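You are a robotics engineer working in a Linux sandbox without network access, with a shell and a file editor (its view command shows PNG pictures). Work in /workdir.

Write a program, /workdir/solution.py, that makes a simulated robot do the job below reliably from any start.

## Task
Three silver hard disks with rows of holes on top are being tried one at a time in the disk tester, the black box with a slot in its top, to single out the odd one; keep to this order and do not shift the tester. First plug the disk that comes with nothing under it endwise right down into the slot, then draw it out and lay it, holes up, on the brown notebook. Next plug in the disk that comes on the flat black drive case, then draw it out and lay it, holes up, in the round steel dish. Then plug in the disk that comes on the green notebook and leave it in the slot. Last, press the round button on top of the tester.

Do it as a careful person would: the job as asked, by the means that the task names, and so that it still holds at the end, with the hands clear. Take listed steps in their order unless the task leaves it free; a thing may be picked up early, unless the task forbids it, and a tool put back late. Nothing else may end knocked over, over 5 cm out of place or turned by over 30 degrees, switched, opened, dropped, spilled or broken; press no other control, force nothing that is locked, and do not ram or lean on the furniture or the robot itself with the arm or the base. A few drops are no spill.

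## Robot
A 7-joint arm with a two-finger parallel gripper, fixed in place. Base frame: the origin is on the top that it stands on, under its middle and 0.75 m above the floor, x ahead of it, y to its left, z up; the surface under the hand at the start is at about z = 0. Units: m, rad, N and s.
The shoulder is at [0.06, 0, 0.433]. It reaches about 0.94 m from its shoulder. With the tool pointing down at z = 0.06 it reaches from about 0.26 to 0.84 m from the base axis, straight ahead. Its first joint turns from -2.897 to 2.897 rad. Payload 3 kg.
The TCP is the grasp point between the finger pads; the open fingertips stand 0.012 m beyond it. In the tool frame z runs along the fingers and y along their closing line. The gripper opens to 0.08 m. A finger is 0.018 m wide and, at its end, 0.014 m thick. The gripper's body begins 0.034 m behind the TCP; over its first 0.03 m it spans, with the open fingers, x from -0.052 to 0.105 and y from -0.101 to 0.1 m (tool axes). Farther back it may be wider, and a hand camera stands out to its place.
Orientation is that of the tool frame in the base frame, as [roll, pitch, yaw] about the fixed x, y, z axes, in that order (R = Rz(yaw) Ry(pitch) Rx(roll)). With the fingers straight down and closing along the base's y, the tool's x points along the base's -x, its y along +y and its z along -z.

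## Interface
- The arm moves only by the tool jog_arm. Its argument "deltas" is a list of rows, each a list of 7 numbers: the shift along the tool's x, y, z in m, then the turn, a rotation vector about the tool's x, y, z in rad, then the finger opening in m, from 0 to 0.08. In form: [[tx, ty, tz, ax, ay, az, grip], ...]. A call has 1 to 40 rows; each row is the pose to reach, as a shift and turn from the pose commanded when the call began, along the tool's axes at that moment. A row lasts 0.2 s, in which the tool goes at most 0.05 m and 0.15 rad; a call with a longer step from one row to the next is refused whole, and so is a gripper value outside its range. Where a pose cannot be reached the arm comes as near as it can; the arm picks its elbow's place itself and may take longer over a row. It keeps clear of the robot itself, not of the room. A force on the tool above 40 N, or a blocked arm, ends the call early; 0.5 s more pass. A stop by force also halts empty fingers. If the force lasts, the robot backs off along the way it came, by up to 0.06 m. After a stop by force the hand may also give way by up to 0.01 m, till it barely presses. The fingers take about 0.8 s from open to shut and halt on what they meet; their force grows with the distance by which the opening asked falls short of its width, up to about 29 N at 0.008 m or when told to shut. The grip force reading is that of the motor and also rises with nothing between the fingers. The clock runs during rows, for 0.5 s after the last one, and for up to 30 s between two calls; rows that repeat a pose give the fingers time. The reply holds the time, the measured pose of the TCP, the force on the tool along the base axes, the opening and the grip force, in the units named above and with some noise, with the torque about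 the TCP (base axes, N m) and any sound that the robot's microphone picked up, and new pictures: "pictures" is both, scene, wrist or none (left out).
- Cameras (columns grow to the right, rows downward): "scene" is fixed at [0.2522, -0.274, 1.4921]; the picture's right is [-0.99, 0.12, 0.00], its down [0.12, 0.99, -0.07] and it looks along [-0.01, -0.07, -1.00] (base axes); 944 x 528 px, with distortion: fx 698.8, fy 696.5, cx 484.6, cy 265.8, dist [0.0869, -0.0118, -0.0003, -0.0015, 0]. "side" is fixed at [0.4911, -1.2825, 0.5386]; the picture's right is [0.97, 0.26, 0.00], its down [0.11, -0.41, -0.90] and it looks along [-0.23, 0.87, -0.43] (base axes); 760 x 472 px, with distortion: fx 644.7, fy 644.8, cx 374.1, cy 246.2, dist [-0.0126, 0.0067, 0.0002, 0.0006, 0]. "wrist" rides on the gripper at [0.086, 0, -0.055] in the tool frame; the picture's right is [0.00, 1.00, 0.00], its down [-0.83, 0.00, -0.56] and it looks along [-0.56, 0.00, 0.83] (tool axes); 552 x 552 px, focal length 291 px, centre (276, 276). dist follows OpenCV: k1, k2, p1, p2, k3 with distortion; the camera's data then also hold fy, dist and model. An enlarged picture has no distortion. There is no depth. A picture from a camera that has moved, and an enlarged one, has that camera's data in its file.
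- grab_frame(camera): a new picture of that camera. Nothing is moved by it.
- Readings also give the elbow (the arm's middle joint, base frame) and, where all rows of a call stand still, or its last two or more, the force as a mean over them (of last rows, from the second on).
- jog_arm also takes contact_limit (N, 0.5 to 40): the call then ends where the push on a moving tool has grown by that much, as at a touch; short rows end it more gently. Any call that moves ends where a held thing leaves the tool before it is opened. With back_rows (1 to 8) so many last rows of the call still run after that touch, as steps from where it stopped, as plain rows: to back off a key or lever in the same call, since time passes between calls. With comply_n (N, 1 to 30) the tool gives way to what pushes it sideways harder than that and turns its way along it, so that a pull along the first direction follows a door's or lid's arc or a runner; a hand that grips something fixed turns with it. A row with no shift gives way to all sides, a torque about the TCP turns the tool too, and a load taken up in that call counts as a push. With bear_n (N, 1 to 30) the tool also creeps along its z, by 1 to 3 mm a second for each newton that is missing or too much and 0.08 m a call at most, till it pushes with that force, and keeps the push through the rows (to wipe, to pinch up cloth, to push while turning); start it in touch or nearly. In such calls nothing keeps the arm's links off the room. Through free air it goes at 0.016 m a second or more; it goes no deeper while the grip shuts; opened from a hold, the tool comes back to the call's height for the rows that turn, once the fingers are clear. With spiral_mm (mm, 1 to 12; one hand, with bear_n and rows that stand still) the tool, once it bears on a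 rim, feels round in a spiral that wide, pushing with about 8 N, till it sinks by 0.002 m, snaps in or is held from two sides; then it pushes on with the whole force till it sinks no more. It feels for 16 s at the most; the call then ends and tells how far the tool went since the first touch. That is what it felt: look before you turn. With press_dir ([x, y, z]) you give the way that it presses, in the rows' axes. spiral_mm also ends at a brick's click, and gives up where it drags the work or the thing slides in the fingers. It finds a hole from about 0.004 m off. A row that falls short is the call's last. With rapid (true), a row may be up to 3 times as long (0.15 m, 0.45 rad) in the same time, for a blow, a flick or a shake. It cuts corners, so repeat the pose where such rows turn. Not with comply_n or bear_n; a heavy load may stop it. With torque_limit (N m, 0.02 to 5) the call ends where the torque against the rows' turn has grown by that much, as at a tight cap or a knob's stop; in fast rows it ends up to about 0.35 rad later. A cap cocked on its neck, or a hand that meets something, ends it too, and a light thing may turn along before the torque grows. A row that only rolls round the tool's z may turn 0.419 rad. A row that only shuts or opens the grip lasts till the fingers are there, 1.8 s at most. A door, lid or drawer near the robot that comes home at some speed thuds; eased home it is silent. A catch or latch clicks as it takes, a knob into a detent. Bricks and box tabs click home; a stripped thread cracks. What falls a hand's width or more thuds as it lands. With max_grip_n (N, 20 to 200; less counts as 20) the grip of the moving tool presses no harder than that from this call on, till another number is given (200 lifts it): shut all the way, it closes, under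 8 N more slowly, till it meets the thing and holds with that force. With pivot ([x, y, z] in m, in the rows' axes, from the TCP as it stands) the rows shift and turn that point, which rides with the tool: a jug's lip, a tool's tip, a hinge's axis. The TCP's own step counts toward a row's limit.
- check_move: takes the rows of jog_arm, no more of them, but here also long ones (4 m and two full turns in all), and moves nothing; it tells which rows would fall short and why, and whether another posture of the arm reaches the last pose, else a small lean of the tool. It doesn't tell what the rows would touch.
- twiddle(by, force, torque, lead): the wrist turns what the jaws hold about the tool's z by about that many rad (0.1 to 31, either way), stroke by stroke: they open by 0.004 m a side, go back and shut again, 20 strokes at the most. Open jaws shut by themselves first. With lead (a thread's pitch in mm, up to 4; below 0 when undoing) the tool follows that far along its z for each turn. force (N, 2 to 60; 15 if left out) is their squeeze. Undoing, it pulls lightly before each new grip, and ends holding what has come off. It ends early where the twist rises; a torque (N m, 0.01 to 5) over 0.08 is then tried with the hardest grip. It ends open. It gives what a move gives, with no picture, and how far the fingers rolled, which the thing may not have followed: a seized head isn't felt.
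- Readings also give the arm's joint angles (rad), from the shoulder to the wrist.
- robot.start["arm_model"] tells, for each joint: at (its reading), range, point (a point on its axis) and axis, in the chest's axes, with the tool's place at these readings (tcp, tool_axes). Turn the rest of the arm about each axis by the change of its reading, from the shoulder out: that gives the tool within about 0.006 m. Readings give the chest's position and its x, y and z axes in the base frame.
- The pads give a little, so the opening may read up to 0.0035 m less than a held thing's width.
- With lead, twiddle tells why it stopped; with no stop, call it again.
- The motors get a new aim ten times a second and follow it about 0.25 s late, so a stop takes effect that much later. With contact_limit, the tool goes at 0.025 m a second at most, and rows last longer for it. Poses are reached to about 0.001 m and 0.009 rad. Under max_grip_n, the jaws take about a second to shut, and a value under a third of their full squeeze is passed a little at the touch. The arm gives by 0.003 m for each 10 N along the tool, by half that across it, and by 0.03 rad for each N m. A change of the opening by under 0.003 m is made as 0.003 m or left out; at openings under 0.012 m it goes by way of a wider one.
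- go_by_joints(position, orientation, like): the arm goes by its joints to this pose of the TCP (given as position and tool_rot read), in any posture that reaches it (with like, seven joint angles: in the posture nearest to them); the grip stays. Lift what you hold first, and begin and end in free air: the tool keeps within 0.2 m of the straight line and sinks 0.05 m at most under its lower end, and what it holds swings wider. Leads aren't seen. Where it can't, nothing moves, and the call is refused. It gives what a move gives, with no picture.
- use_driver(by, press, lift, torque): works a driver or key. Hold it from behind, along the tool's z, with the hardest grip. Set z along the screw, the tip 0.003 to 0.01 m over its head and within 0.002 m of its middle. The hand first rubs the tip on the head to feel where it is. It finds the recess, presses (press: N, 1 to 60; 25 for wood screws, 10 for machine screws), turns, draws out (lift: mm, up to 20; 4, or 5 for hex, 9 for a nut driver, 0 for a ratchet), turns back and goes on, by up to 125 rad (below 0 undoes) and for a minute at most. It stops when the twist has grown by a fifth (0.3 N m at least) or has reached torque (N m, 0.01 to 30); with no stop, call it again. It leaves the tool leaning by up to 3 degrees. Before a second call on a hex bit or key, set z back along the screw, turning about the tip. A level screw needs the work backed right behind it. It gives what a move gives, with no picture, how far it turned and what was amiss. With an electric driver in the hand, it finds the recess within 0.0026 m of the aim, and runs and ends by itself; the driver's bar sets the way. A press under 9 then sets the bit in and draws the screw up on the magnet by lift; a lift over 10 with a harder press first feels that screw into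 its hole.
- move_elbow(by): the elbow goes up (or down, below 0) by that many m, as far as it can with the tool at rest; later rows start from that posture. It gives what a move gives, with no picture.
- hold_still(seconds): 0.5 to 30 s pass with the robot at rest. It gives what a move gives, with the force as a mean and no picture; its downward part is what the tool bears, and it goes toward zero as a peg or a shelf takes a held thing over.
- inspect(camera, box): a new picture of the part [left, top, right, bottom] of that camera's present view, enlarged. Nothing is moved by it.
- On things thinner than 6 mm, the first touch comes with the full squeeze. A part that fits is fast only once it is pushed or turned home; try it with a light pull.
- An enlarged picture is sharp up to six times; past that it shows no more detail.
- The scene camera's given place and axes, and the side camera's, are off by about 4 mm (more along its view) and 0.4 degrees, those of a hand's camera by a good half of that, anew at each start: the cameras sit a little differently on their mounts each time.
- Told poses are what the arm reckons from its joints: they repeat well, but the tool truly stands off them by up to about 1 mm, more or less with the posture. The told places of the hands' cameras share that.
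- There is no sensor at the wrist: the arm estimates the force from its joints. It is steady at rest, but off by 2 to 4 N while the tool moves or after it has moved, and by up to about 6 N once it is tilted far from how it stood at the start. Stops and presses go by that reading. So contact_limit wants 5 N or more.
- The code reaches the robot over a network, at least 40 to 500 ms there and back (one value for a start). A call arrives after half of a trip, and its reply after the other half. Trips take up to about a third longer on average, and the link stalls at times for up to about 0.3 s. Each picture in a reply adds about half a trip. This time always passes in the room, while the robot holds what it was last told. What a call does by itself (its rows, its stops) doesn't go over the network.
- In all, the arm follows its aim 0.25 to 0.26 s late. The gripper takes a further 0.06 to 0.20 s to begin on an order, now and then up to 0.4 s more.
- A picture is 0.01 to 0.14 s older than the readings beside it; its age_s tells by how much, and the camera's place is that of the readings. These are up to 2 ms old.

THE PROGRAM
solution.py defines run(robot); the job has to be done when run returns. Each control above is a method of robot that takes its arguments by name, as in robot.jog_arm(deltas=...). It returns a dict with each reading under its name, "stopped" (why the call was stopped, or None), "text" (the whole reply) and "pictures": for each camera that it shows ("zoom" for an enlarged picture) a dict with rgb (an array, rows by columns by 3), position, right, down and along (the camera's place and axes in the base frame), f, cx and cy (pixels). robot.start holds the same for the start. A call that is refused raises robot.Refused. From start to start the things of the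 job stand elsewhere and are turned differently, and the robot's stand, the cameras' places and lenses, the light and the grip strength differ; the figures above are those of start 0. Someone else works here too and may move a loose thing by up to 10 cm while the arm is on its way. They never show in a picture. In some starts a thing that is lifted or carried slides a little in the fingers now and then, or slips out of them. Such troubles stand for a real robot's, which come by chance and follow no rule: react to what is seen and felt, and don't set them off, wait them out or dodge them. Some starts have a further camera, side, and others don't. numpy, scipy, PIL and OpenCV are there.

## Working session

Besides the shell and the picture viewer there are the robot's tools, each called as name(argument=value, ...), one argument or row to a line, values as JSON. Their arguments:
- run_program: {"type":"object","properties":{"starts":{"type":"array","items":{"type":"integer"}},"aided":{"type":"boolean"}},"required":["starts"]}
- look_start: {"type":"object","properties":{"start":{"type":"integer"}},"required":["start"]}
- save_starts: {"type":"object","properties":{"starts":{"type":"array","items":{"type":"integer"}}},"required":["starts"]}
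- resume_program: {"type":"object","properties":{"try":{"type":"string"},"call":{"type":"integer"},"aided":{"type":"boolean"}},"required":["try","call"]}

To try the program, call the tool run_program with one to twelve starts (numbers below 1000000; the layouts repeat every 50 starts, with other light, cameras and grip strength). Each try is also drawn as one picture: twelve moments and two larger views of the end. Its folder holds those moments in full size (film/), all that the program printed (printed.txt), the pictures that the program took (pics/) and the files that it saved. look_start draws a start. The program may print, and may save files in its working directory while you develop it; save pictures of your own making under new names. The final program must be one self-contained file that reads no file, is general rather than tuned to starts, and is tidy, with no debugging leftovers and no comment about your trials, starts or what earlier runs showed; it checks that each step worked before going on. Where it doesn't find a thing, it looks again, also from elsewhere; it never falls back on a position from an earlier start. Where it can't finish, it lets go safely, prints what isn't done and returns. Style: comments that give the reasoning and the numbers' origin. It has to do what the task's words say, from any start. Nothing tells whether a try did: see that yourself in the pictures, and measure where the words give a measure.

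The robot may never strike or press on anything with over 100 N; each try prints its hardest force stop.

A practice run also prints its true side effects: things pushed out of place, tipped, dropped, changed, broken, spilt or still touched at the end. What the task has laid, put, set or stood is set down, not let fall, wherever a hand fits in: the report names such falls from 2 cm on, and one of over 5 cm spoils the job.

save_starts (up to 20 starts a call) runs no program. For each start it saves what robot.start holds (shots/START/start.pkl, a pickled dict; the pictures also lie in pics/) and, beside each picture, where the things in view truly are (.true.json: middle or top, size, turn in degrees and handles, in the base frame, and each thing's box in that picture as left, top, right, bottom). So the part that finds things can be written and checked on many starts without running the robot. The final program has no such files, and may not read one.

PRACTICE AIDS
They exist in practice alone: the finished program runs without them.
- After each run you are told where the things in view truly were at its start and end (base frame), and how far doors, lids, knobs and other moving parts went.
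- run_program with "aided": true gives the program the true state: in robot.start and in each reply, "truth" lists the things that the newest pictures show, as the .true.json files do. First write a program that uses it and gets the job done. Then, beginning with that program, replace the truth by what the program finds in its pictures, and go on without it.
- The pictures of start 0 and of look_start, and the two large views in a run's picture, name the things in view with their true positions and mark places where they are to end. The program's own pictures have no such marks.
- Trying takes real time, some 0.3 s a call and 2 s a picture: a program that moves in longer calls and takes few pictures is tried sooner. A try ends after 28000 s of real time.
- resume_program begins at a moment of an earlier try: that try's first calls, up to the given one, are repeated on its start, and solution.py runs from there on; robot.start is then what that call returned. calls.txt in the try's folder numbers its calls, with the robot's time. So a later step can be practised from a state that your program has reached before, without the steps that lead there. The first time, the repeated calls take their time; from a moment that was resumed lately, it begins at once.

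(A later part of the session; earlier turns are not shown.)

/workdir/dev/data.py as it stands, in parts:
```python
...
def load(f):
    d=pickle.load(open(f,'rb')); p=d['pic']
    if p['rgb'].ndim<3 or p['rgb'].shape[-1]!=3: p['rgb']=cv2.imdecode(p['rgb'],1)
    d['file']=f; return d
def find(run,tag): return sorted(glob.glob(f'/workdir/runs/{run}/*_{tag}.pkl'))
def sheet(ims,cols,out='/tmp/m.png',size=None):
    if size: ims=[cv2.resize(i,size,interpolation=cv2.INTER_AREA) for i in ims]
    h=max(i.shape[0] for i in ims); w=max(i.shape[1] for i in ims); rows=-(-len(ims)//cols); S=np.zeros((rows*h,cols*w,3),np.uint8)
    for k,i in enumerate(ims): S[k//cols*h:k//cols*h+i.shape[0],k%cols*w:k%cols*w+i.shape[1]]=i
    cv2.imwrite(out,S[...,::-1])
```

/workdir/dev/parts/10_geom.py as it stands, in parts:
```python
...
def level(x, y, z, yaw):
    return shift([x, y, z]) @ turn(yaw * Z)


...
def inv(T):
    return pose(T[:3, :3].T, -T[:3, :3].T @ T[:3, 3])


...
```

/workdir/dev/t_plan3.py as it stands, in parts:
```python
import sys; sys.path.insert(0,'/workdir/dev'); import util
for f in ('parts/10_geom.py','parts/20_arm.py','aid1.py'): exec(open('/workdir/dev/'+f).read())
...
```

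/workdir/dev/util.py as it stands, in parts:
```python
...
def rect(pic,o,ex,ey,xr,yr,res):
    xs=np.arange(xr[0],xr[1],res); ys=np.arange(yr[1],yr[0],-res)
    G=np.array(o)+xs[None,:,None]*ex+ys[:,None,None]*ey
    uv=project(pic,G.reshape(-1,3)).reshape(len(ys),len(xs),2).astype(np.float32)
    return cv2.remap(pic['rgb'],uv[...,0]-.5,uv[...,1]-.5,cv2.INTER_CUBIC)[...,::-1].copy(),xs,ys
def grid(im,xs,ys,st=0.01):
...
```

View /tmp/m.png

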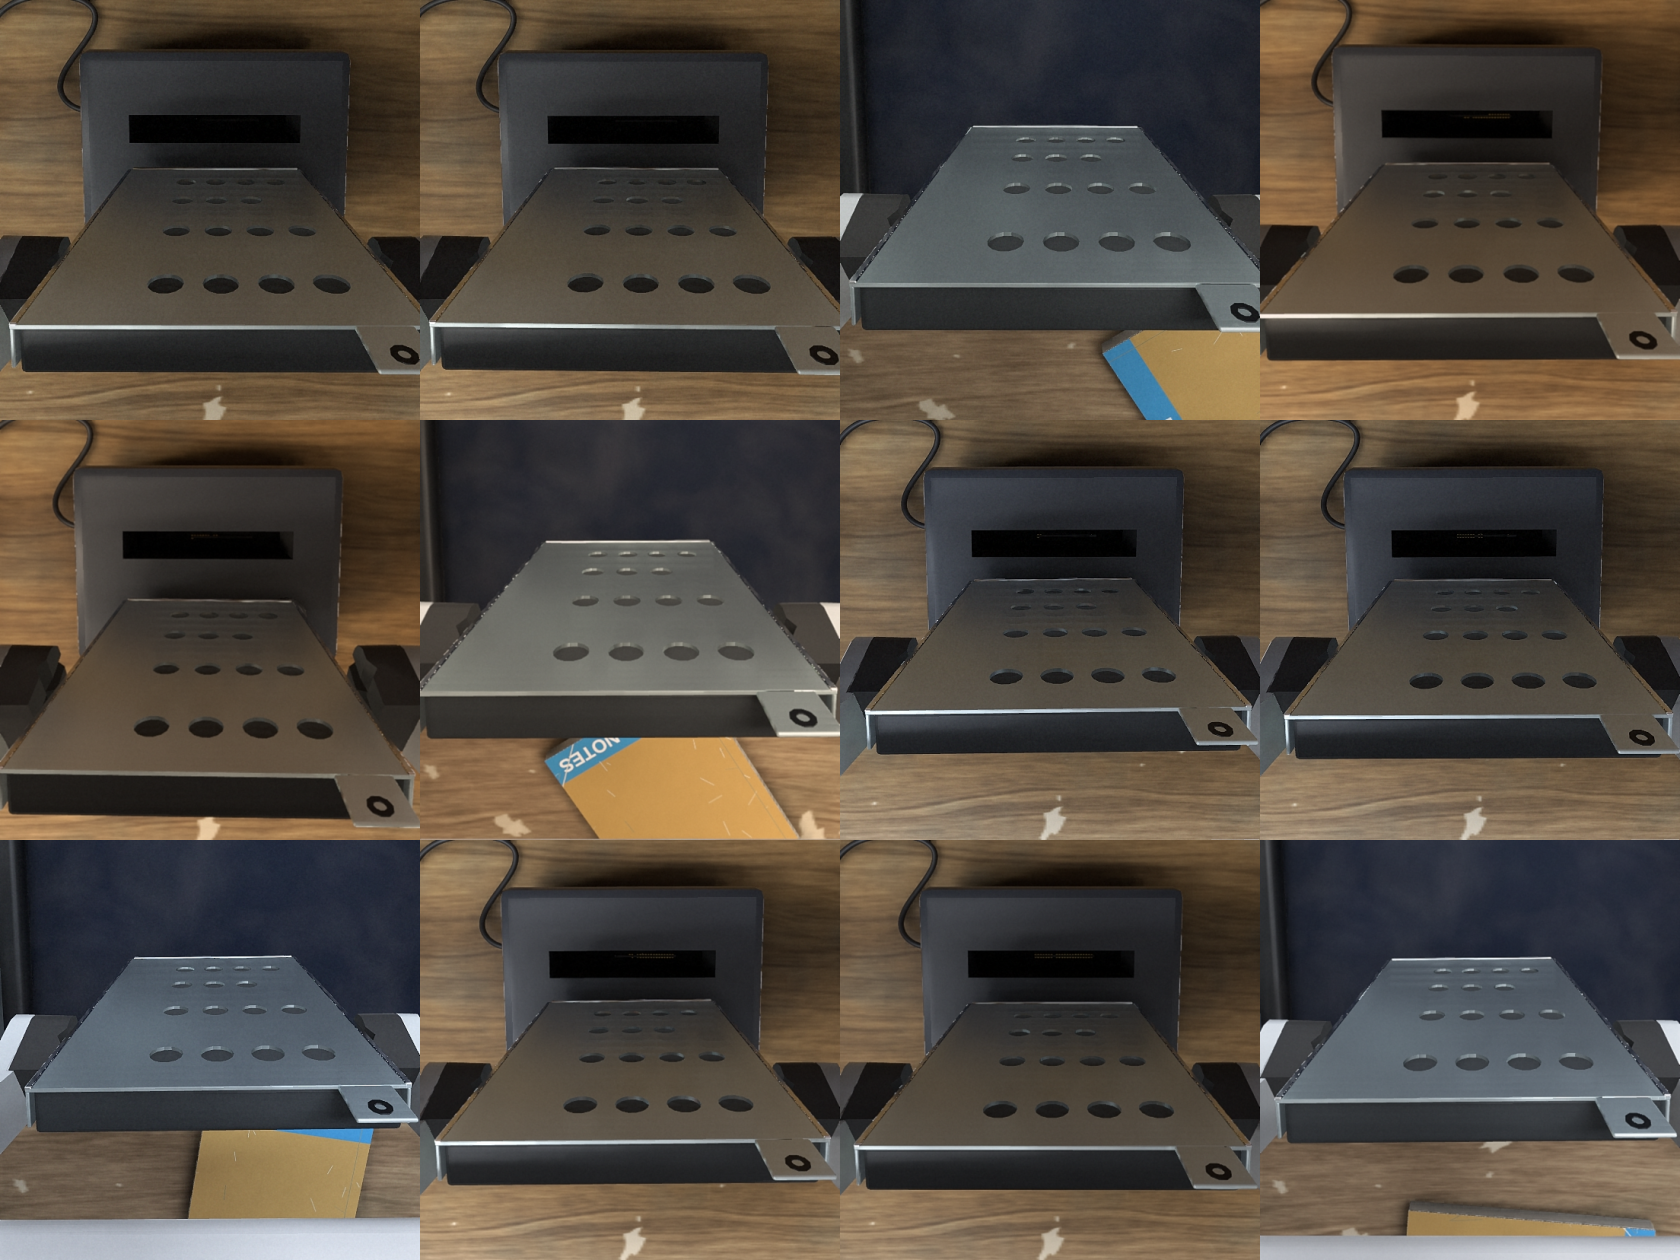

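```bash
cd /workdir; cat > dev/meas2.py <<'EOF'
import sys; sys.path.insert(0,'/workdir/dev'); from data import *; import util
exec(open('/workdir/dev/parts/10_geom.py').read())
np.set_printoptions(precision=2,suppress=True,linewidth=150)
H0=np.array([[x,y] for y in (32,12,-12,-38) for x in (-11,0,11,22) if (x,y)!=(22,12)],float)
acc=[];ims=[]
for s in (0,2,5,3):
  for f in find(f'017_start{s}','held'):
    d=load(f); 
    if d['opening']<0.07: continue
    D=d['T']@inv(d['G']); res=0.0001
    im,xs,ys=util.rect(d['pic'],D[:3,3],D[:3,0],D[:3,1],(-.045,.045),(-.07,.06),res); g=cv2.cvtColor(im,cv2.COLOR_BGR2GRAY).astype(np.float32)
    n=g/cv2.medianBlur(cv2.resize(g.astype(np.uint8),None,fx=.25,fy=.25),41).repeat(4,0).repeat(4,1)[:g.shape[0],:g.shape[1]].clip(1)
    k,lab,st,c=cv2.connectedComponentsWithStats((n<0.68).astype(np.uint8)); ok=(st[:,4]>2000)&(st[:,4]<5000)&(abs(st[:,2]-st[:,3])<10); c=c[ok]; r=np.sqrt(st[ok,4]/np.pi)
    P=np.column_stack([xs[0]+c[:,0]*res,ys[0]-c[:,1]*res])*1000
    if len(P)!=15: print(f,len(P)); continue
    off=P.mean(0)-H0.mean(0); idx=[np.argmin(np.linalg.norm(P-off-h,axis=1)) for h in H0]; P=P[idx]; c=c[idx]
    acc.append(P-off); print(s,off,r.mean()*0.1, np.linalg.lstsq(np.c_[H0,np.ones(15)],P,rcond=None)[0][:2].ravel()*100)
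    ims.append((im,c))
M=np.mean(acc,0); print(M.T)
out=[]
for im,c in ims:
    Hh,_=cv2.findHomography(c,np.column_stack([(M[:,0]+45)*10,(60-M[:,1])*10])); out.append(cv2.warpPerspective(im,Hh,im.shape[1::-1]).astype(float))
A=np.mean(out,0); g=A.mean(2)
for name,prof,ax in (('x',g[300:550].mean(0),xs*1000),('y',g[:,200:300].mean(1),ys*1000),('tabx',g[1160:1175].mean(0),xs*1000),('taby',g[:,685:695].mean(1),ys*1000)):
    dd=np.gradient(cv2.GaussianBlur(prof[None],(0,0),2)[0]); pk=[i for i in range(1,len(dd)-1) if abs(dd[i])>=abs(dd[i-1]) and abs(dd[i])>abs(dd[i+1]) and abs(dd[i])>1.2]; print(name,[(round(float(ax[i]),1),round(float(dd[i]),1)) for i in pk])
A=util.grid(A.astype(np.uint8),xs,ys)
fs=find('017_start3','pregrip')+find('017_start3','near'); ims=[load(f)['pic']['rgb'] for f in fs[:1]+fs[-7:-4]]
sheet([cv2.resize(A,None,fx=.6,fy=.6)[...,::-1]]+ims[:2],3)
EOF
python3 dev/meas2.py
```

```text
0 [ 2.02 -2.92] 3.64307896823232 [102.37   0.72  -0.7  102.46]
0 [ 2.04 -2.89] 3.6380064640623995 [102.4    0.12  -0.03 102.48]
0 [ 1.78 -3.49] 3.608591989797235 [101.32   0.29  -0.19 101.4 ]
2 [0.32 1.94] 3.419935472151567 [95.77  0.23 -0.29 95.86]
2 [0.63 0.65] 3.423508781407894 [95.87  0.35 -0.32 95.95]
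2 [0.35 1.  ] 3.430637463170017 [96.07  0.33 -0.31 96.09]
5 [ 0.76 -0.77] 3.4297767906367747 [97.38  0.18 -0.15 97.32]
5 [ 0.86 -1.25] 3.4211485854412262 [97.18  0.31 -0.41 97.2 ]
5 [ 1.05 -1.58] 3.4269417803843845 [97.25  0.64 -0.59 97.29]
3 [-0.81  2.31] 3.5136794955069157 [98.34 -0.31  0.41 98.27]
3 [-0.92  2.79] 3.4535108367238565 [96.84  0.01 -0.26 97.09]
3 [-1.28  1.89] 3.4901638295212103 [97.71  0.22 -0.25 97.65]
[[-10.8   -0.    10.79  21.57 -10.75   0.05  10.83 -10.71   0.1   10.91  21.71 -10.66   0.17  10.99  21.79]
 [ 31.35  31.37  31.39  31.42  11.73  11.75  11.78 -11.85 -11.8  -11.78 -11.76 -37.47 -37.42 -37.38 -37.34]]
x [(-36.0, -1.5), (-35.3, 31.1), (-34.4, -13.9), (-33.8, 8.7), (-14.0, -3.4), (-7.5, 3.0), (-3.2, -3.1), (3.3, 2.7), (7.6, -2.8), (14.1, 2.6), (33.9, 5.2), (34.5, -6.3), (35.3, -15.4), (42.0, -1.8), (44.3, -2.9)]
y [(59.6, 2.2), (59.1, 2.0), (58.5, 1.7), (57.4, 1.7), (56.8, -1.9), (56.0, -1.9), (54.7, -2.9), (52.7, -4.2), (50.9, -1.4), (50.2, 22.9), (49.4, 2.1), (48.9, -6.4), (48.4, 6.6), (-50.4, -6.7), (-55.8, -2.3), (-58.0, -1.8), (-59.2, -2.3), (-59.6, -2.5), (-62.8, 1.5), (-63.2, 1.2), (-64.3, 2.9), (-66.0, 1.3), (-69.0, -1.9), (-69.6, -1.9)]
tabx [(-44.1, 1.6), (-35.1, 4.2), (-33.8, 2.5), (21.7, 8.9), (24.2, 1.4), (25.0, -16.9), (26.0, 12.2), (27.7, -13.2), (28.6, 16.6), (29.4, -1.3), (31.7, -10.1), (43.6, -1.3), (44.4, -3.9)]
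taby [(59.7, 1.3), (58.3, 1.4), (55.8, -2.8), (54.7, -2.5), (52.6, -3.3), (50.3, 20.7), (49.1, -2.4), (48.5, 4.9), (34.1, -12.5), (28.8, 10.7), (-9.0, -11.8), (-14.5, 10.7), (-15.3, -1.2), (-34.5, -10.6), (-40.2, 10.9), (-49.9, -3.5), (-50.4, 3.3), (-59.2, 1.4), (-59.9, -17.2), (-62.8, 1.5), (-64.1, 2.9), (-65.2, 2.2), (-65.9, 1.2), (-69.3, -3.5)]
```

View /tmp/m.png

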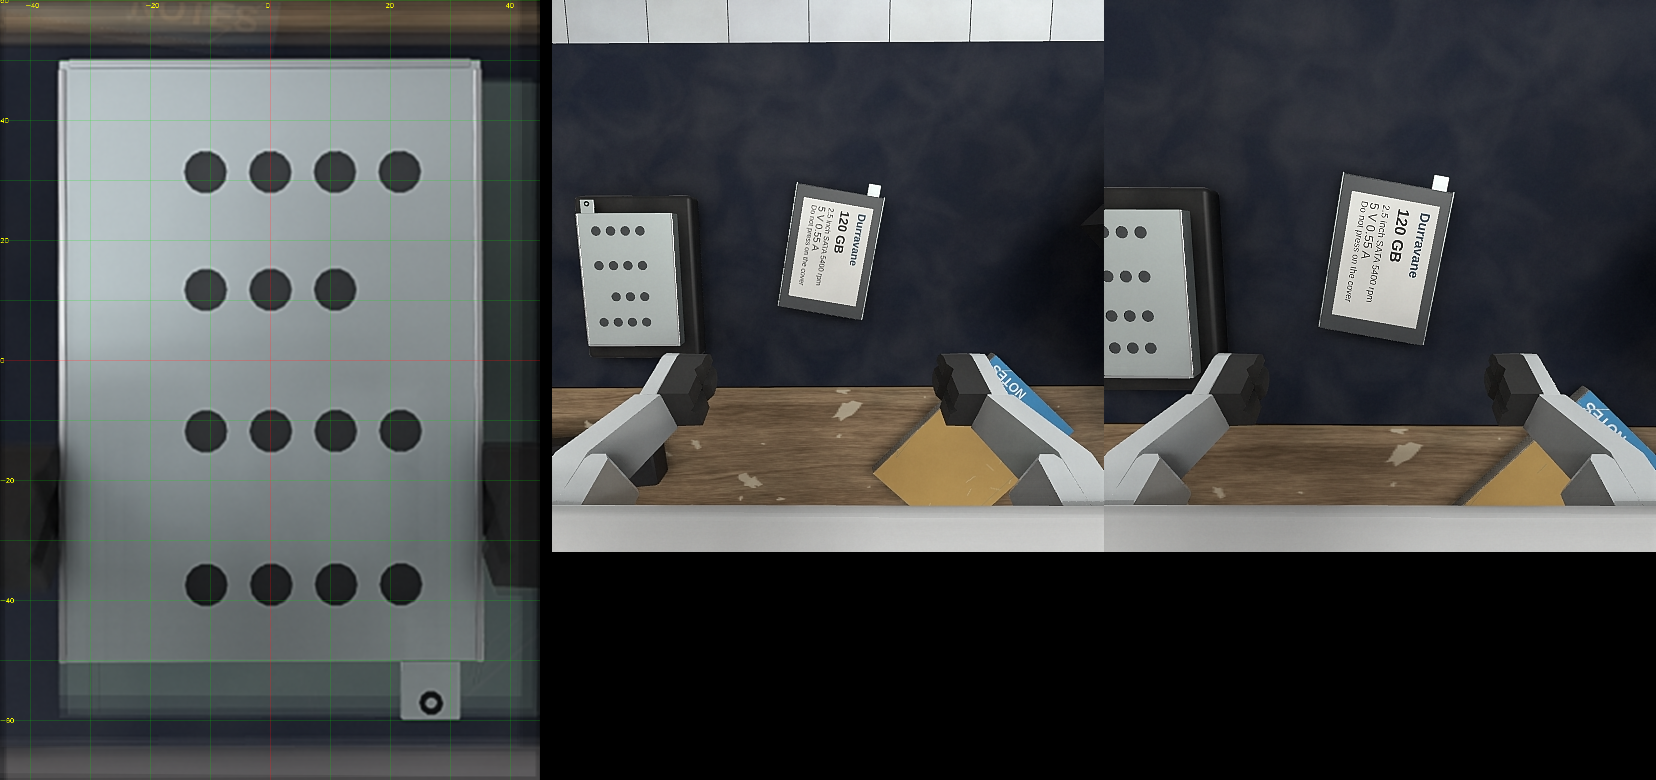

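```bash
cd /workdir; cat > dev/meas3.py <<'EOF'
import sys; sys.path.insert(0,'/workdir/dev'); from data import *; import util
exec(open('/workdir/dev/parts/10_geom.py').read())
np.set_printoptions(precision=2,suppress=True,linewidth=150)
def peaks(name,prof,ax,th):
    dd=np.gradient(cv2.GaussianBlur(prof[None].astype(np.float32),(0,0),1.5)[0]); pk=[i for i in range(1,len(dd)-1) if abs(dd[i])>=abs(dd[i-1]) and abs(dd[i])>abs(dd[i+1]) and abs(dd[i])>th]; print(name,[(round(float(ax[i])*1000,1),round(float(dd[i]),1)) for i in pk])
out=[]
d=load(find('017_start3','near')[2]); t=[t for t in d['truth'] if t['name']=='spare disk' and t['tilt']>170][0]; print(t)
D=level(*t['centre'],np.radians(t['yaw']-90))
im,xs,ys=util.rect(d['pic'],D[:3,3]+0.005*Z,D[:3,0],D[:3,1],(-.045,.045),(-.065,.065),0.0002); g=im.mean(2)
peaks('x',g[520:535].mean(0),xs,3); peaks('y',g[:,345:355].mean(1),ys,3);peaks('y',g[:,100:110].mean(1),ys,3); out.append(util.grid(im,xs,ys)[...,::-1])
d=load(find('017_start5','out')[0]); B=d['B']
d=load(find('017_start5','hoverz')[0]); im,xs,ys=util.rect(d['pic'],B[:3,3]+0.055*Z,B[:3,0],B[:3,1],(-.07,.07),(-.065,.045),0.0002); g=im.mean(2)
peaks('x',g[215:235].mean(0),xs,1); peaks('y',g[:,200:260].mean(1),ys,1)
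d=load(find('017_start1','after')[0]); B=d['B']; d=load(find('017_start1','end')[0]); im,xs,ys=util.rect(d['pic'],B[:3,3]+0.055*Z,B[:3,0],B[:3,1],(-.07,.07),(-.065,.045),0.0002); g=im.mean(2)
peaks('x',g[215:235].mean(0),xs,1); peaks('y',g[:,200:260].mean(1),ys,1); peaks('bx',g[380:390].mean(0),xs,2);peaks('by',g[:,520:530].mean(1),ys,2)
out.append(util.grid(im,xs,ys)[...,::-1])
d=load(find('017_start3','prelay')[0]); t=[t for t in d['truth'] if t['name']=='brown notebook'][0]; print(t); D=level(*t['centre'],np.radians(t['yaw']))
im,xs,ys=util.rect(d['pic'],D[:3,3]+0.004*Z,D[:3,0],D[:3,1],(-.07,.07),(-.09,.09),0.0003); out.append(util.grid(im,xs,ys)[...,::-1])
sheet(out,3)
EOF
python3 dev/meas3.py
```

```text
{'name': 'spare disk', 'centre': [0.262, -0.227, 0.005], 'size': [0.112, 0.072, 0.01], 'yaw': 35.0, 'tilt': 180, 'foot_top_z': [0.0, 0.01]}
x [(-34.6, 4.7), (-3.8, -3.5), (5.8, -3.2), (25.8, -4.1), (27.8, -3.5), (32.8, -6.1)]
y [(58.0, 20.9), (56.8, -4.6), (48.4, -3.6), (47.0, 27.6), (45.8, -3.7), (-28.2, 3.5), (-31.2, -16.5), (-33.8, 5.1), (-40.0, -4.8)]
y [(57.6, 13.3), (48.0, -5.3), (46.8, 28.8), (45.4, -4.5), (-27.4, 4.2), (-31.2, -14.0), (-34.8, 4.4), (-40.0, -5.8)]
x [(-56.4, -1.5), (-55.6, 1.9), (-52.2, -1.0), (-35.6, -14.5), (38.2, 5.9), (58.2, 6.9), (59.0, -9.2)]
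y [(44.4, -3.1), (43.0, 2.0), (42.0, -1.3), (39.2, -1.8), (36.6, -1.6), (34.4, -1.8), (32.4, 7.1), (31.6, -1.1), (31.0, 2.2), (27.8, 4.7), (4.4, -11.5), (-7.8, 8.2), (-18.2, 23.3), (-19.0, -19.1), (-44.0, -2.3), (-46.8, 3.1), (-63.4, -1.5)]
x [(-66.4, -4.9), (-64.0, 3.1), (-59.0, 1.1), (-56.0, -1.8), (-38.0, -7.1), (37.6, 2.3), (58.4, 2.6)]
y [(34.4, -4.4), (8.0, -4.1), (-4.6, 6.3), (-49.2, 2.5), (-53.0, -3.2), (-54.4, 2.0), (-58.2, 1.5)]
bx [(-59.6, 3.6), (-55.8, -4.4), (25.8, 3.1), (27.6, 9.2), (28.8, -11.0), (31.8, 5.5), (32.6, -3.5), (33.4, 2.6), (34.4, -2.4), (38.6, -4.6), (42.2, 10.7), (43.4, -10.3)]
by [(34.2, -6.3), (7.8, -3.6), (-4.8, 2.4), (-23.0, 11.6), (-24.2, -13.1), (-29.6, 5.8), (-32.4, -3.7), (-37.8, 10.8), (-39.0, -9.6)]
{'name': 'brown notebook', 'centre': [0.302, -0.011, 0.004], 'size': [0.1, 0.15, 0.007], 'yaw': -89.0, 'tilt': 0, 'foot_top_z': [0.0, 0.007]}
```

View /tmp/m.png

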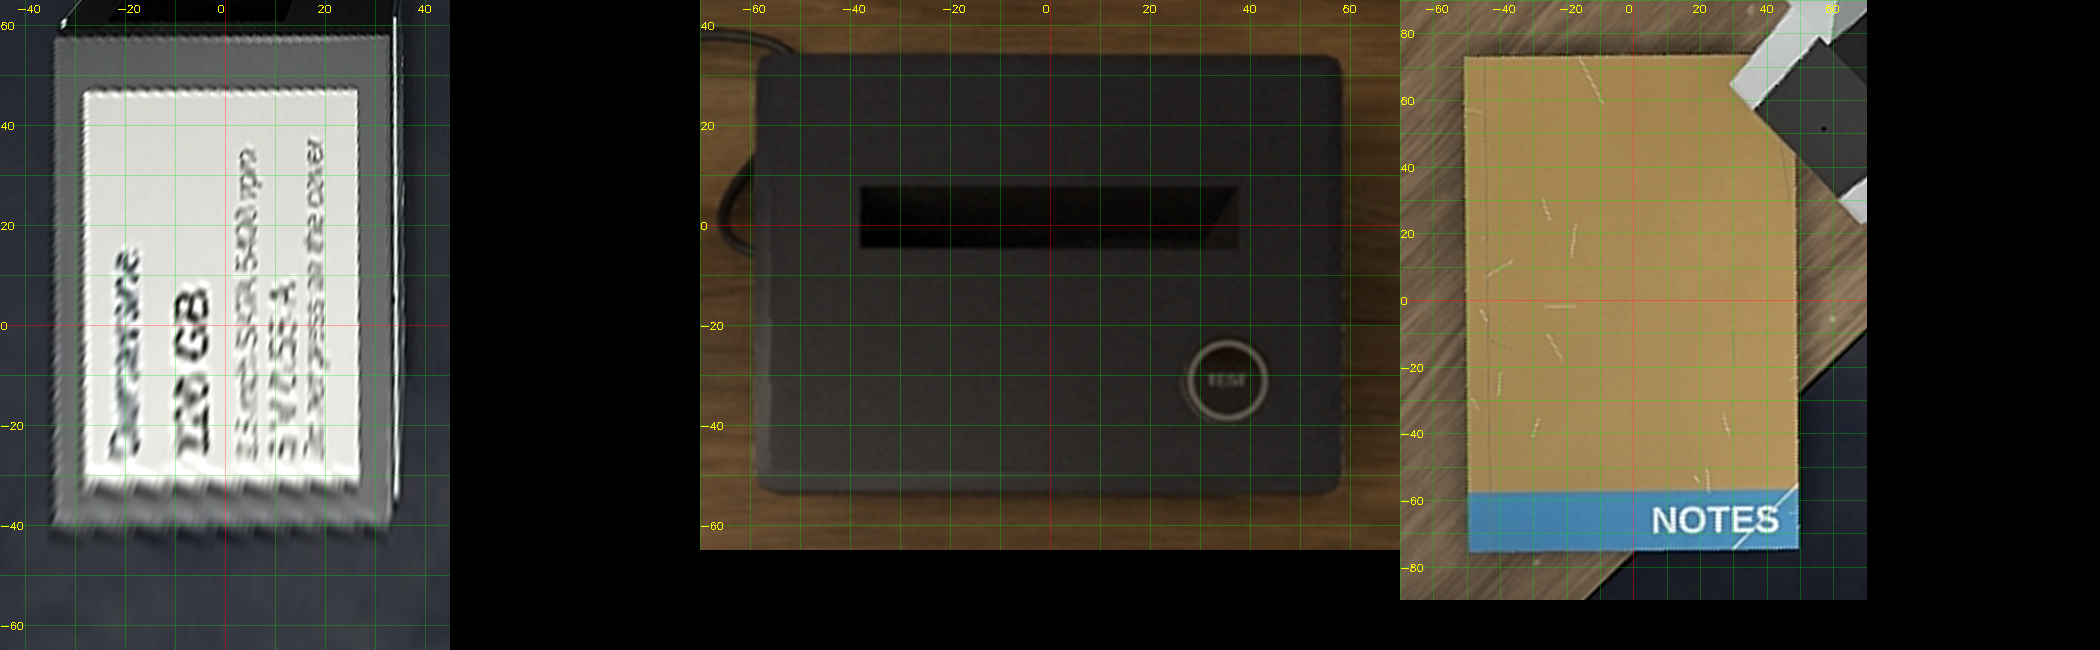

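```bash
cd /workdir; cat > dev/meas3.py <<'EOF'
import sys; sys.path.insert(0,'/workdir/dev'); from data import *; import util
exec(open('/workdir/dev/parts/10_geom.py').read())
np.set_printoptions(precision=2,suppress=True,linewidth=150)
def peaks(name,prof,ax,th):
    dd=np.gradient(cv2.GaussianBlur(prof[None].astype(np.float32),(0,0),1.5)[0]); pk=[i for i in range(1,len(dd)-1) if abs(dd[i])>=abs(dd[i-1]) and abs(dd[i])>abs(dd[i+1]) and abs(dd[i])>th]; print(name,[(round(float(ax[i])*1000,1),round(float(dd[i]),1)) for i in pk])
out=[]
d=load(find('017_start3','near')[1]); t=[t for t in d['truth'] if t['name']=='spare disk' and t['tilt']>170][0]; print(t)
D=level(*t['centre'],np.radians(t['yaw']-90))
im,xs,ys=util.rect(d['pic'],D[:3,3]+0.005*Z,D[:3,0],D[:3,1],(-.045,.045),(-.065,.065),0.0002); g=im.mean(2)
peaks('x',g[100:110].mean(0),xs,3); peaks('y',g[:,345:355].mean(1),ys,2);peaks('y',g[:,90:95].mean(1),ys,2); out.append(util.grid(im,xs,ys)[...,::-1])
for s in (0,1,3):
    d=load(find(f'017_start{s}','prelay')[1]); t=[t for t in d['truth'] if t['name']=='steel parts dish'][0]; D=level(*t['centre'],np.radians(t['yaw']))
    im,xs,ys=util.rect(d['pic'],D[:3,3]+0.021*Z,D[:3,0],D[:3,1],(-.09,.09),(-.09,.09),0.0003); out.append(util.grid(im,xs,ys)[...,::-1])
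    if s==1: out.append(d['pic']['rgb'])
out.append(load(find('017_start0','prelay')[1])['pic']['rgb'])
sheet(out,3)
EOF
python3 dev/meas3.py
```

```text
{'name': 'spare disk', 'centre': [0.262, -0.227, 0.005], 'size': [0.112, 0.072, 0.01], 'yaw': 35.0, 'tilt': 180, 'foot_top_z': [0.0, 0.01]}
x [(-35.2, -3.0), (-34.2, 28.5), (-33.2, -18.3), (-26.8, 20.7), (-25.8, -6.0), (-19.2, 3.2), (-18.4, -5.4), (-14.4, -3.4), (-10.8, -3.2), (-8.0, 3.0), (-7.0, -5.6), (-3.2, -5.1), (0.8, -3.4), (8.2, -5.4), (12.0, -3.9), (15.6, -3.2), (16.6, 3.0), (18.4, 3.4), (19.4, -5.6), (22.0, 3.1), (23.2, -3.9), (27.6, 5.6), (28.6, -24.5), (29.6, 3.6), (34.2, -4.9), (35.0, 26.6), (36.0, -32.7)]
y [(54.4, 7.9), (45.2, -3.9), (44.2, 35.9), (43.2, -5.7), (-34.0, 4.7), (-35.0, -36.5), (-36.0, 4.1), (-44.6, -13.1), (-45.6, 2.2)]
y [(55.4, -2.8), (54.4, 12.2), (45.2, -3.2), (44.2, 26.9), (42.4, -5.5), (41.4, 7.9), (39.0, -5.0), (38.0, 7.7), (35.6, -5.2), (34.6, 7.9), (32.2, -5.0), (31.2, 8.3), (30.0, -6.0), (27.6, 6.6), (26.6, -5.9), (24.2, 6.6), (23.2, -6.0), (20.8, 6.5), (20.0, -5.6), (17.6, 7.0), (16.6, -6.3), (14.2, 6.6), (13.2, -5.9), (11.0, 6.8), (10.0, -6.3), (8.4, -4.6), (7.6, 12.6), (6.6, -6.5), (5.2, -4.0), (4.4, 12.1), (3.4, -6.9), (1.8, -4.4), (1.0, 11.9), (0.2, -7.0), (-1.4, -4.7), (-2.2, 12.3), (-3.0, -6.8), (-4.6, -4.0), (-5.4, 12.4), (-6.2, -6.9), (-7.8, -4.4), (-8.6, 12.1), (-9.4, -6.5), (-11.0, -4.2), (-11.8, 12.1), (-12.6, -6.8), (-14.2, -3.8), (-15.0, 12.1), (-15.8, -6.8), (-17.4, -3.8), (-18.2, 10.6), (-19.0, -6.6), (-20.4, -3.6), (-21.2, 11.7), (-22.2, -6.6), (-23.6, -4.5), (-24.4, 12.1), (-25.2, -6.6), (-26.8, -3.9), (-27.6, 11.1), (-28.4, -7.1), (-29.8, -2.9), (-30.6, 11.0), (-31.6, -6.6), (-33.0, -4.2), (-33.8, 9.4), (-35.0, -18.7), (-43.4, -3.5), (-44.6, 30.0), (-53.4, -49.7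), (-54.4, 4.5)]
```

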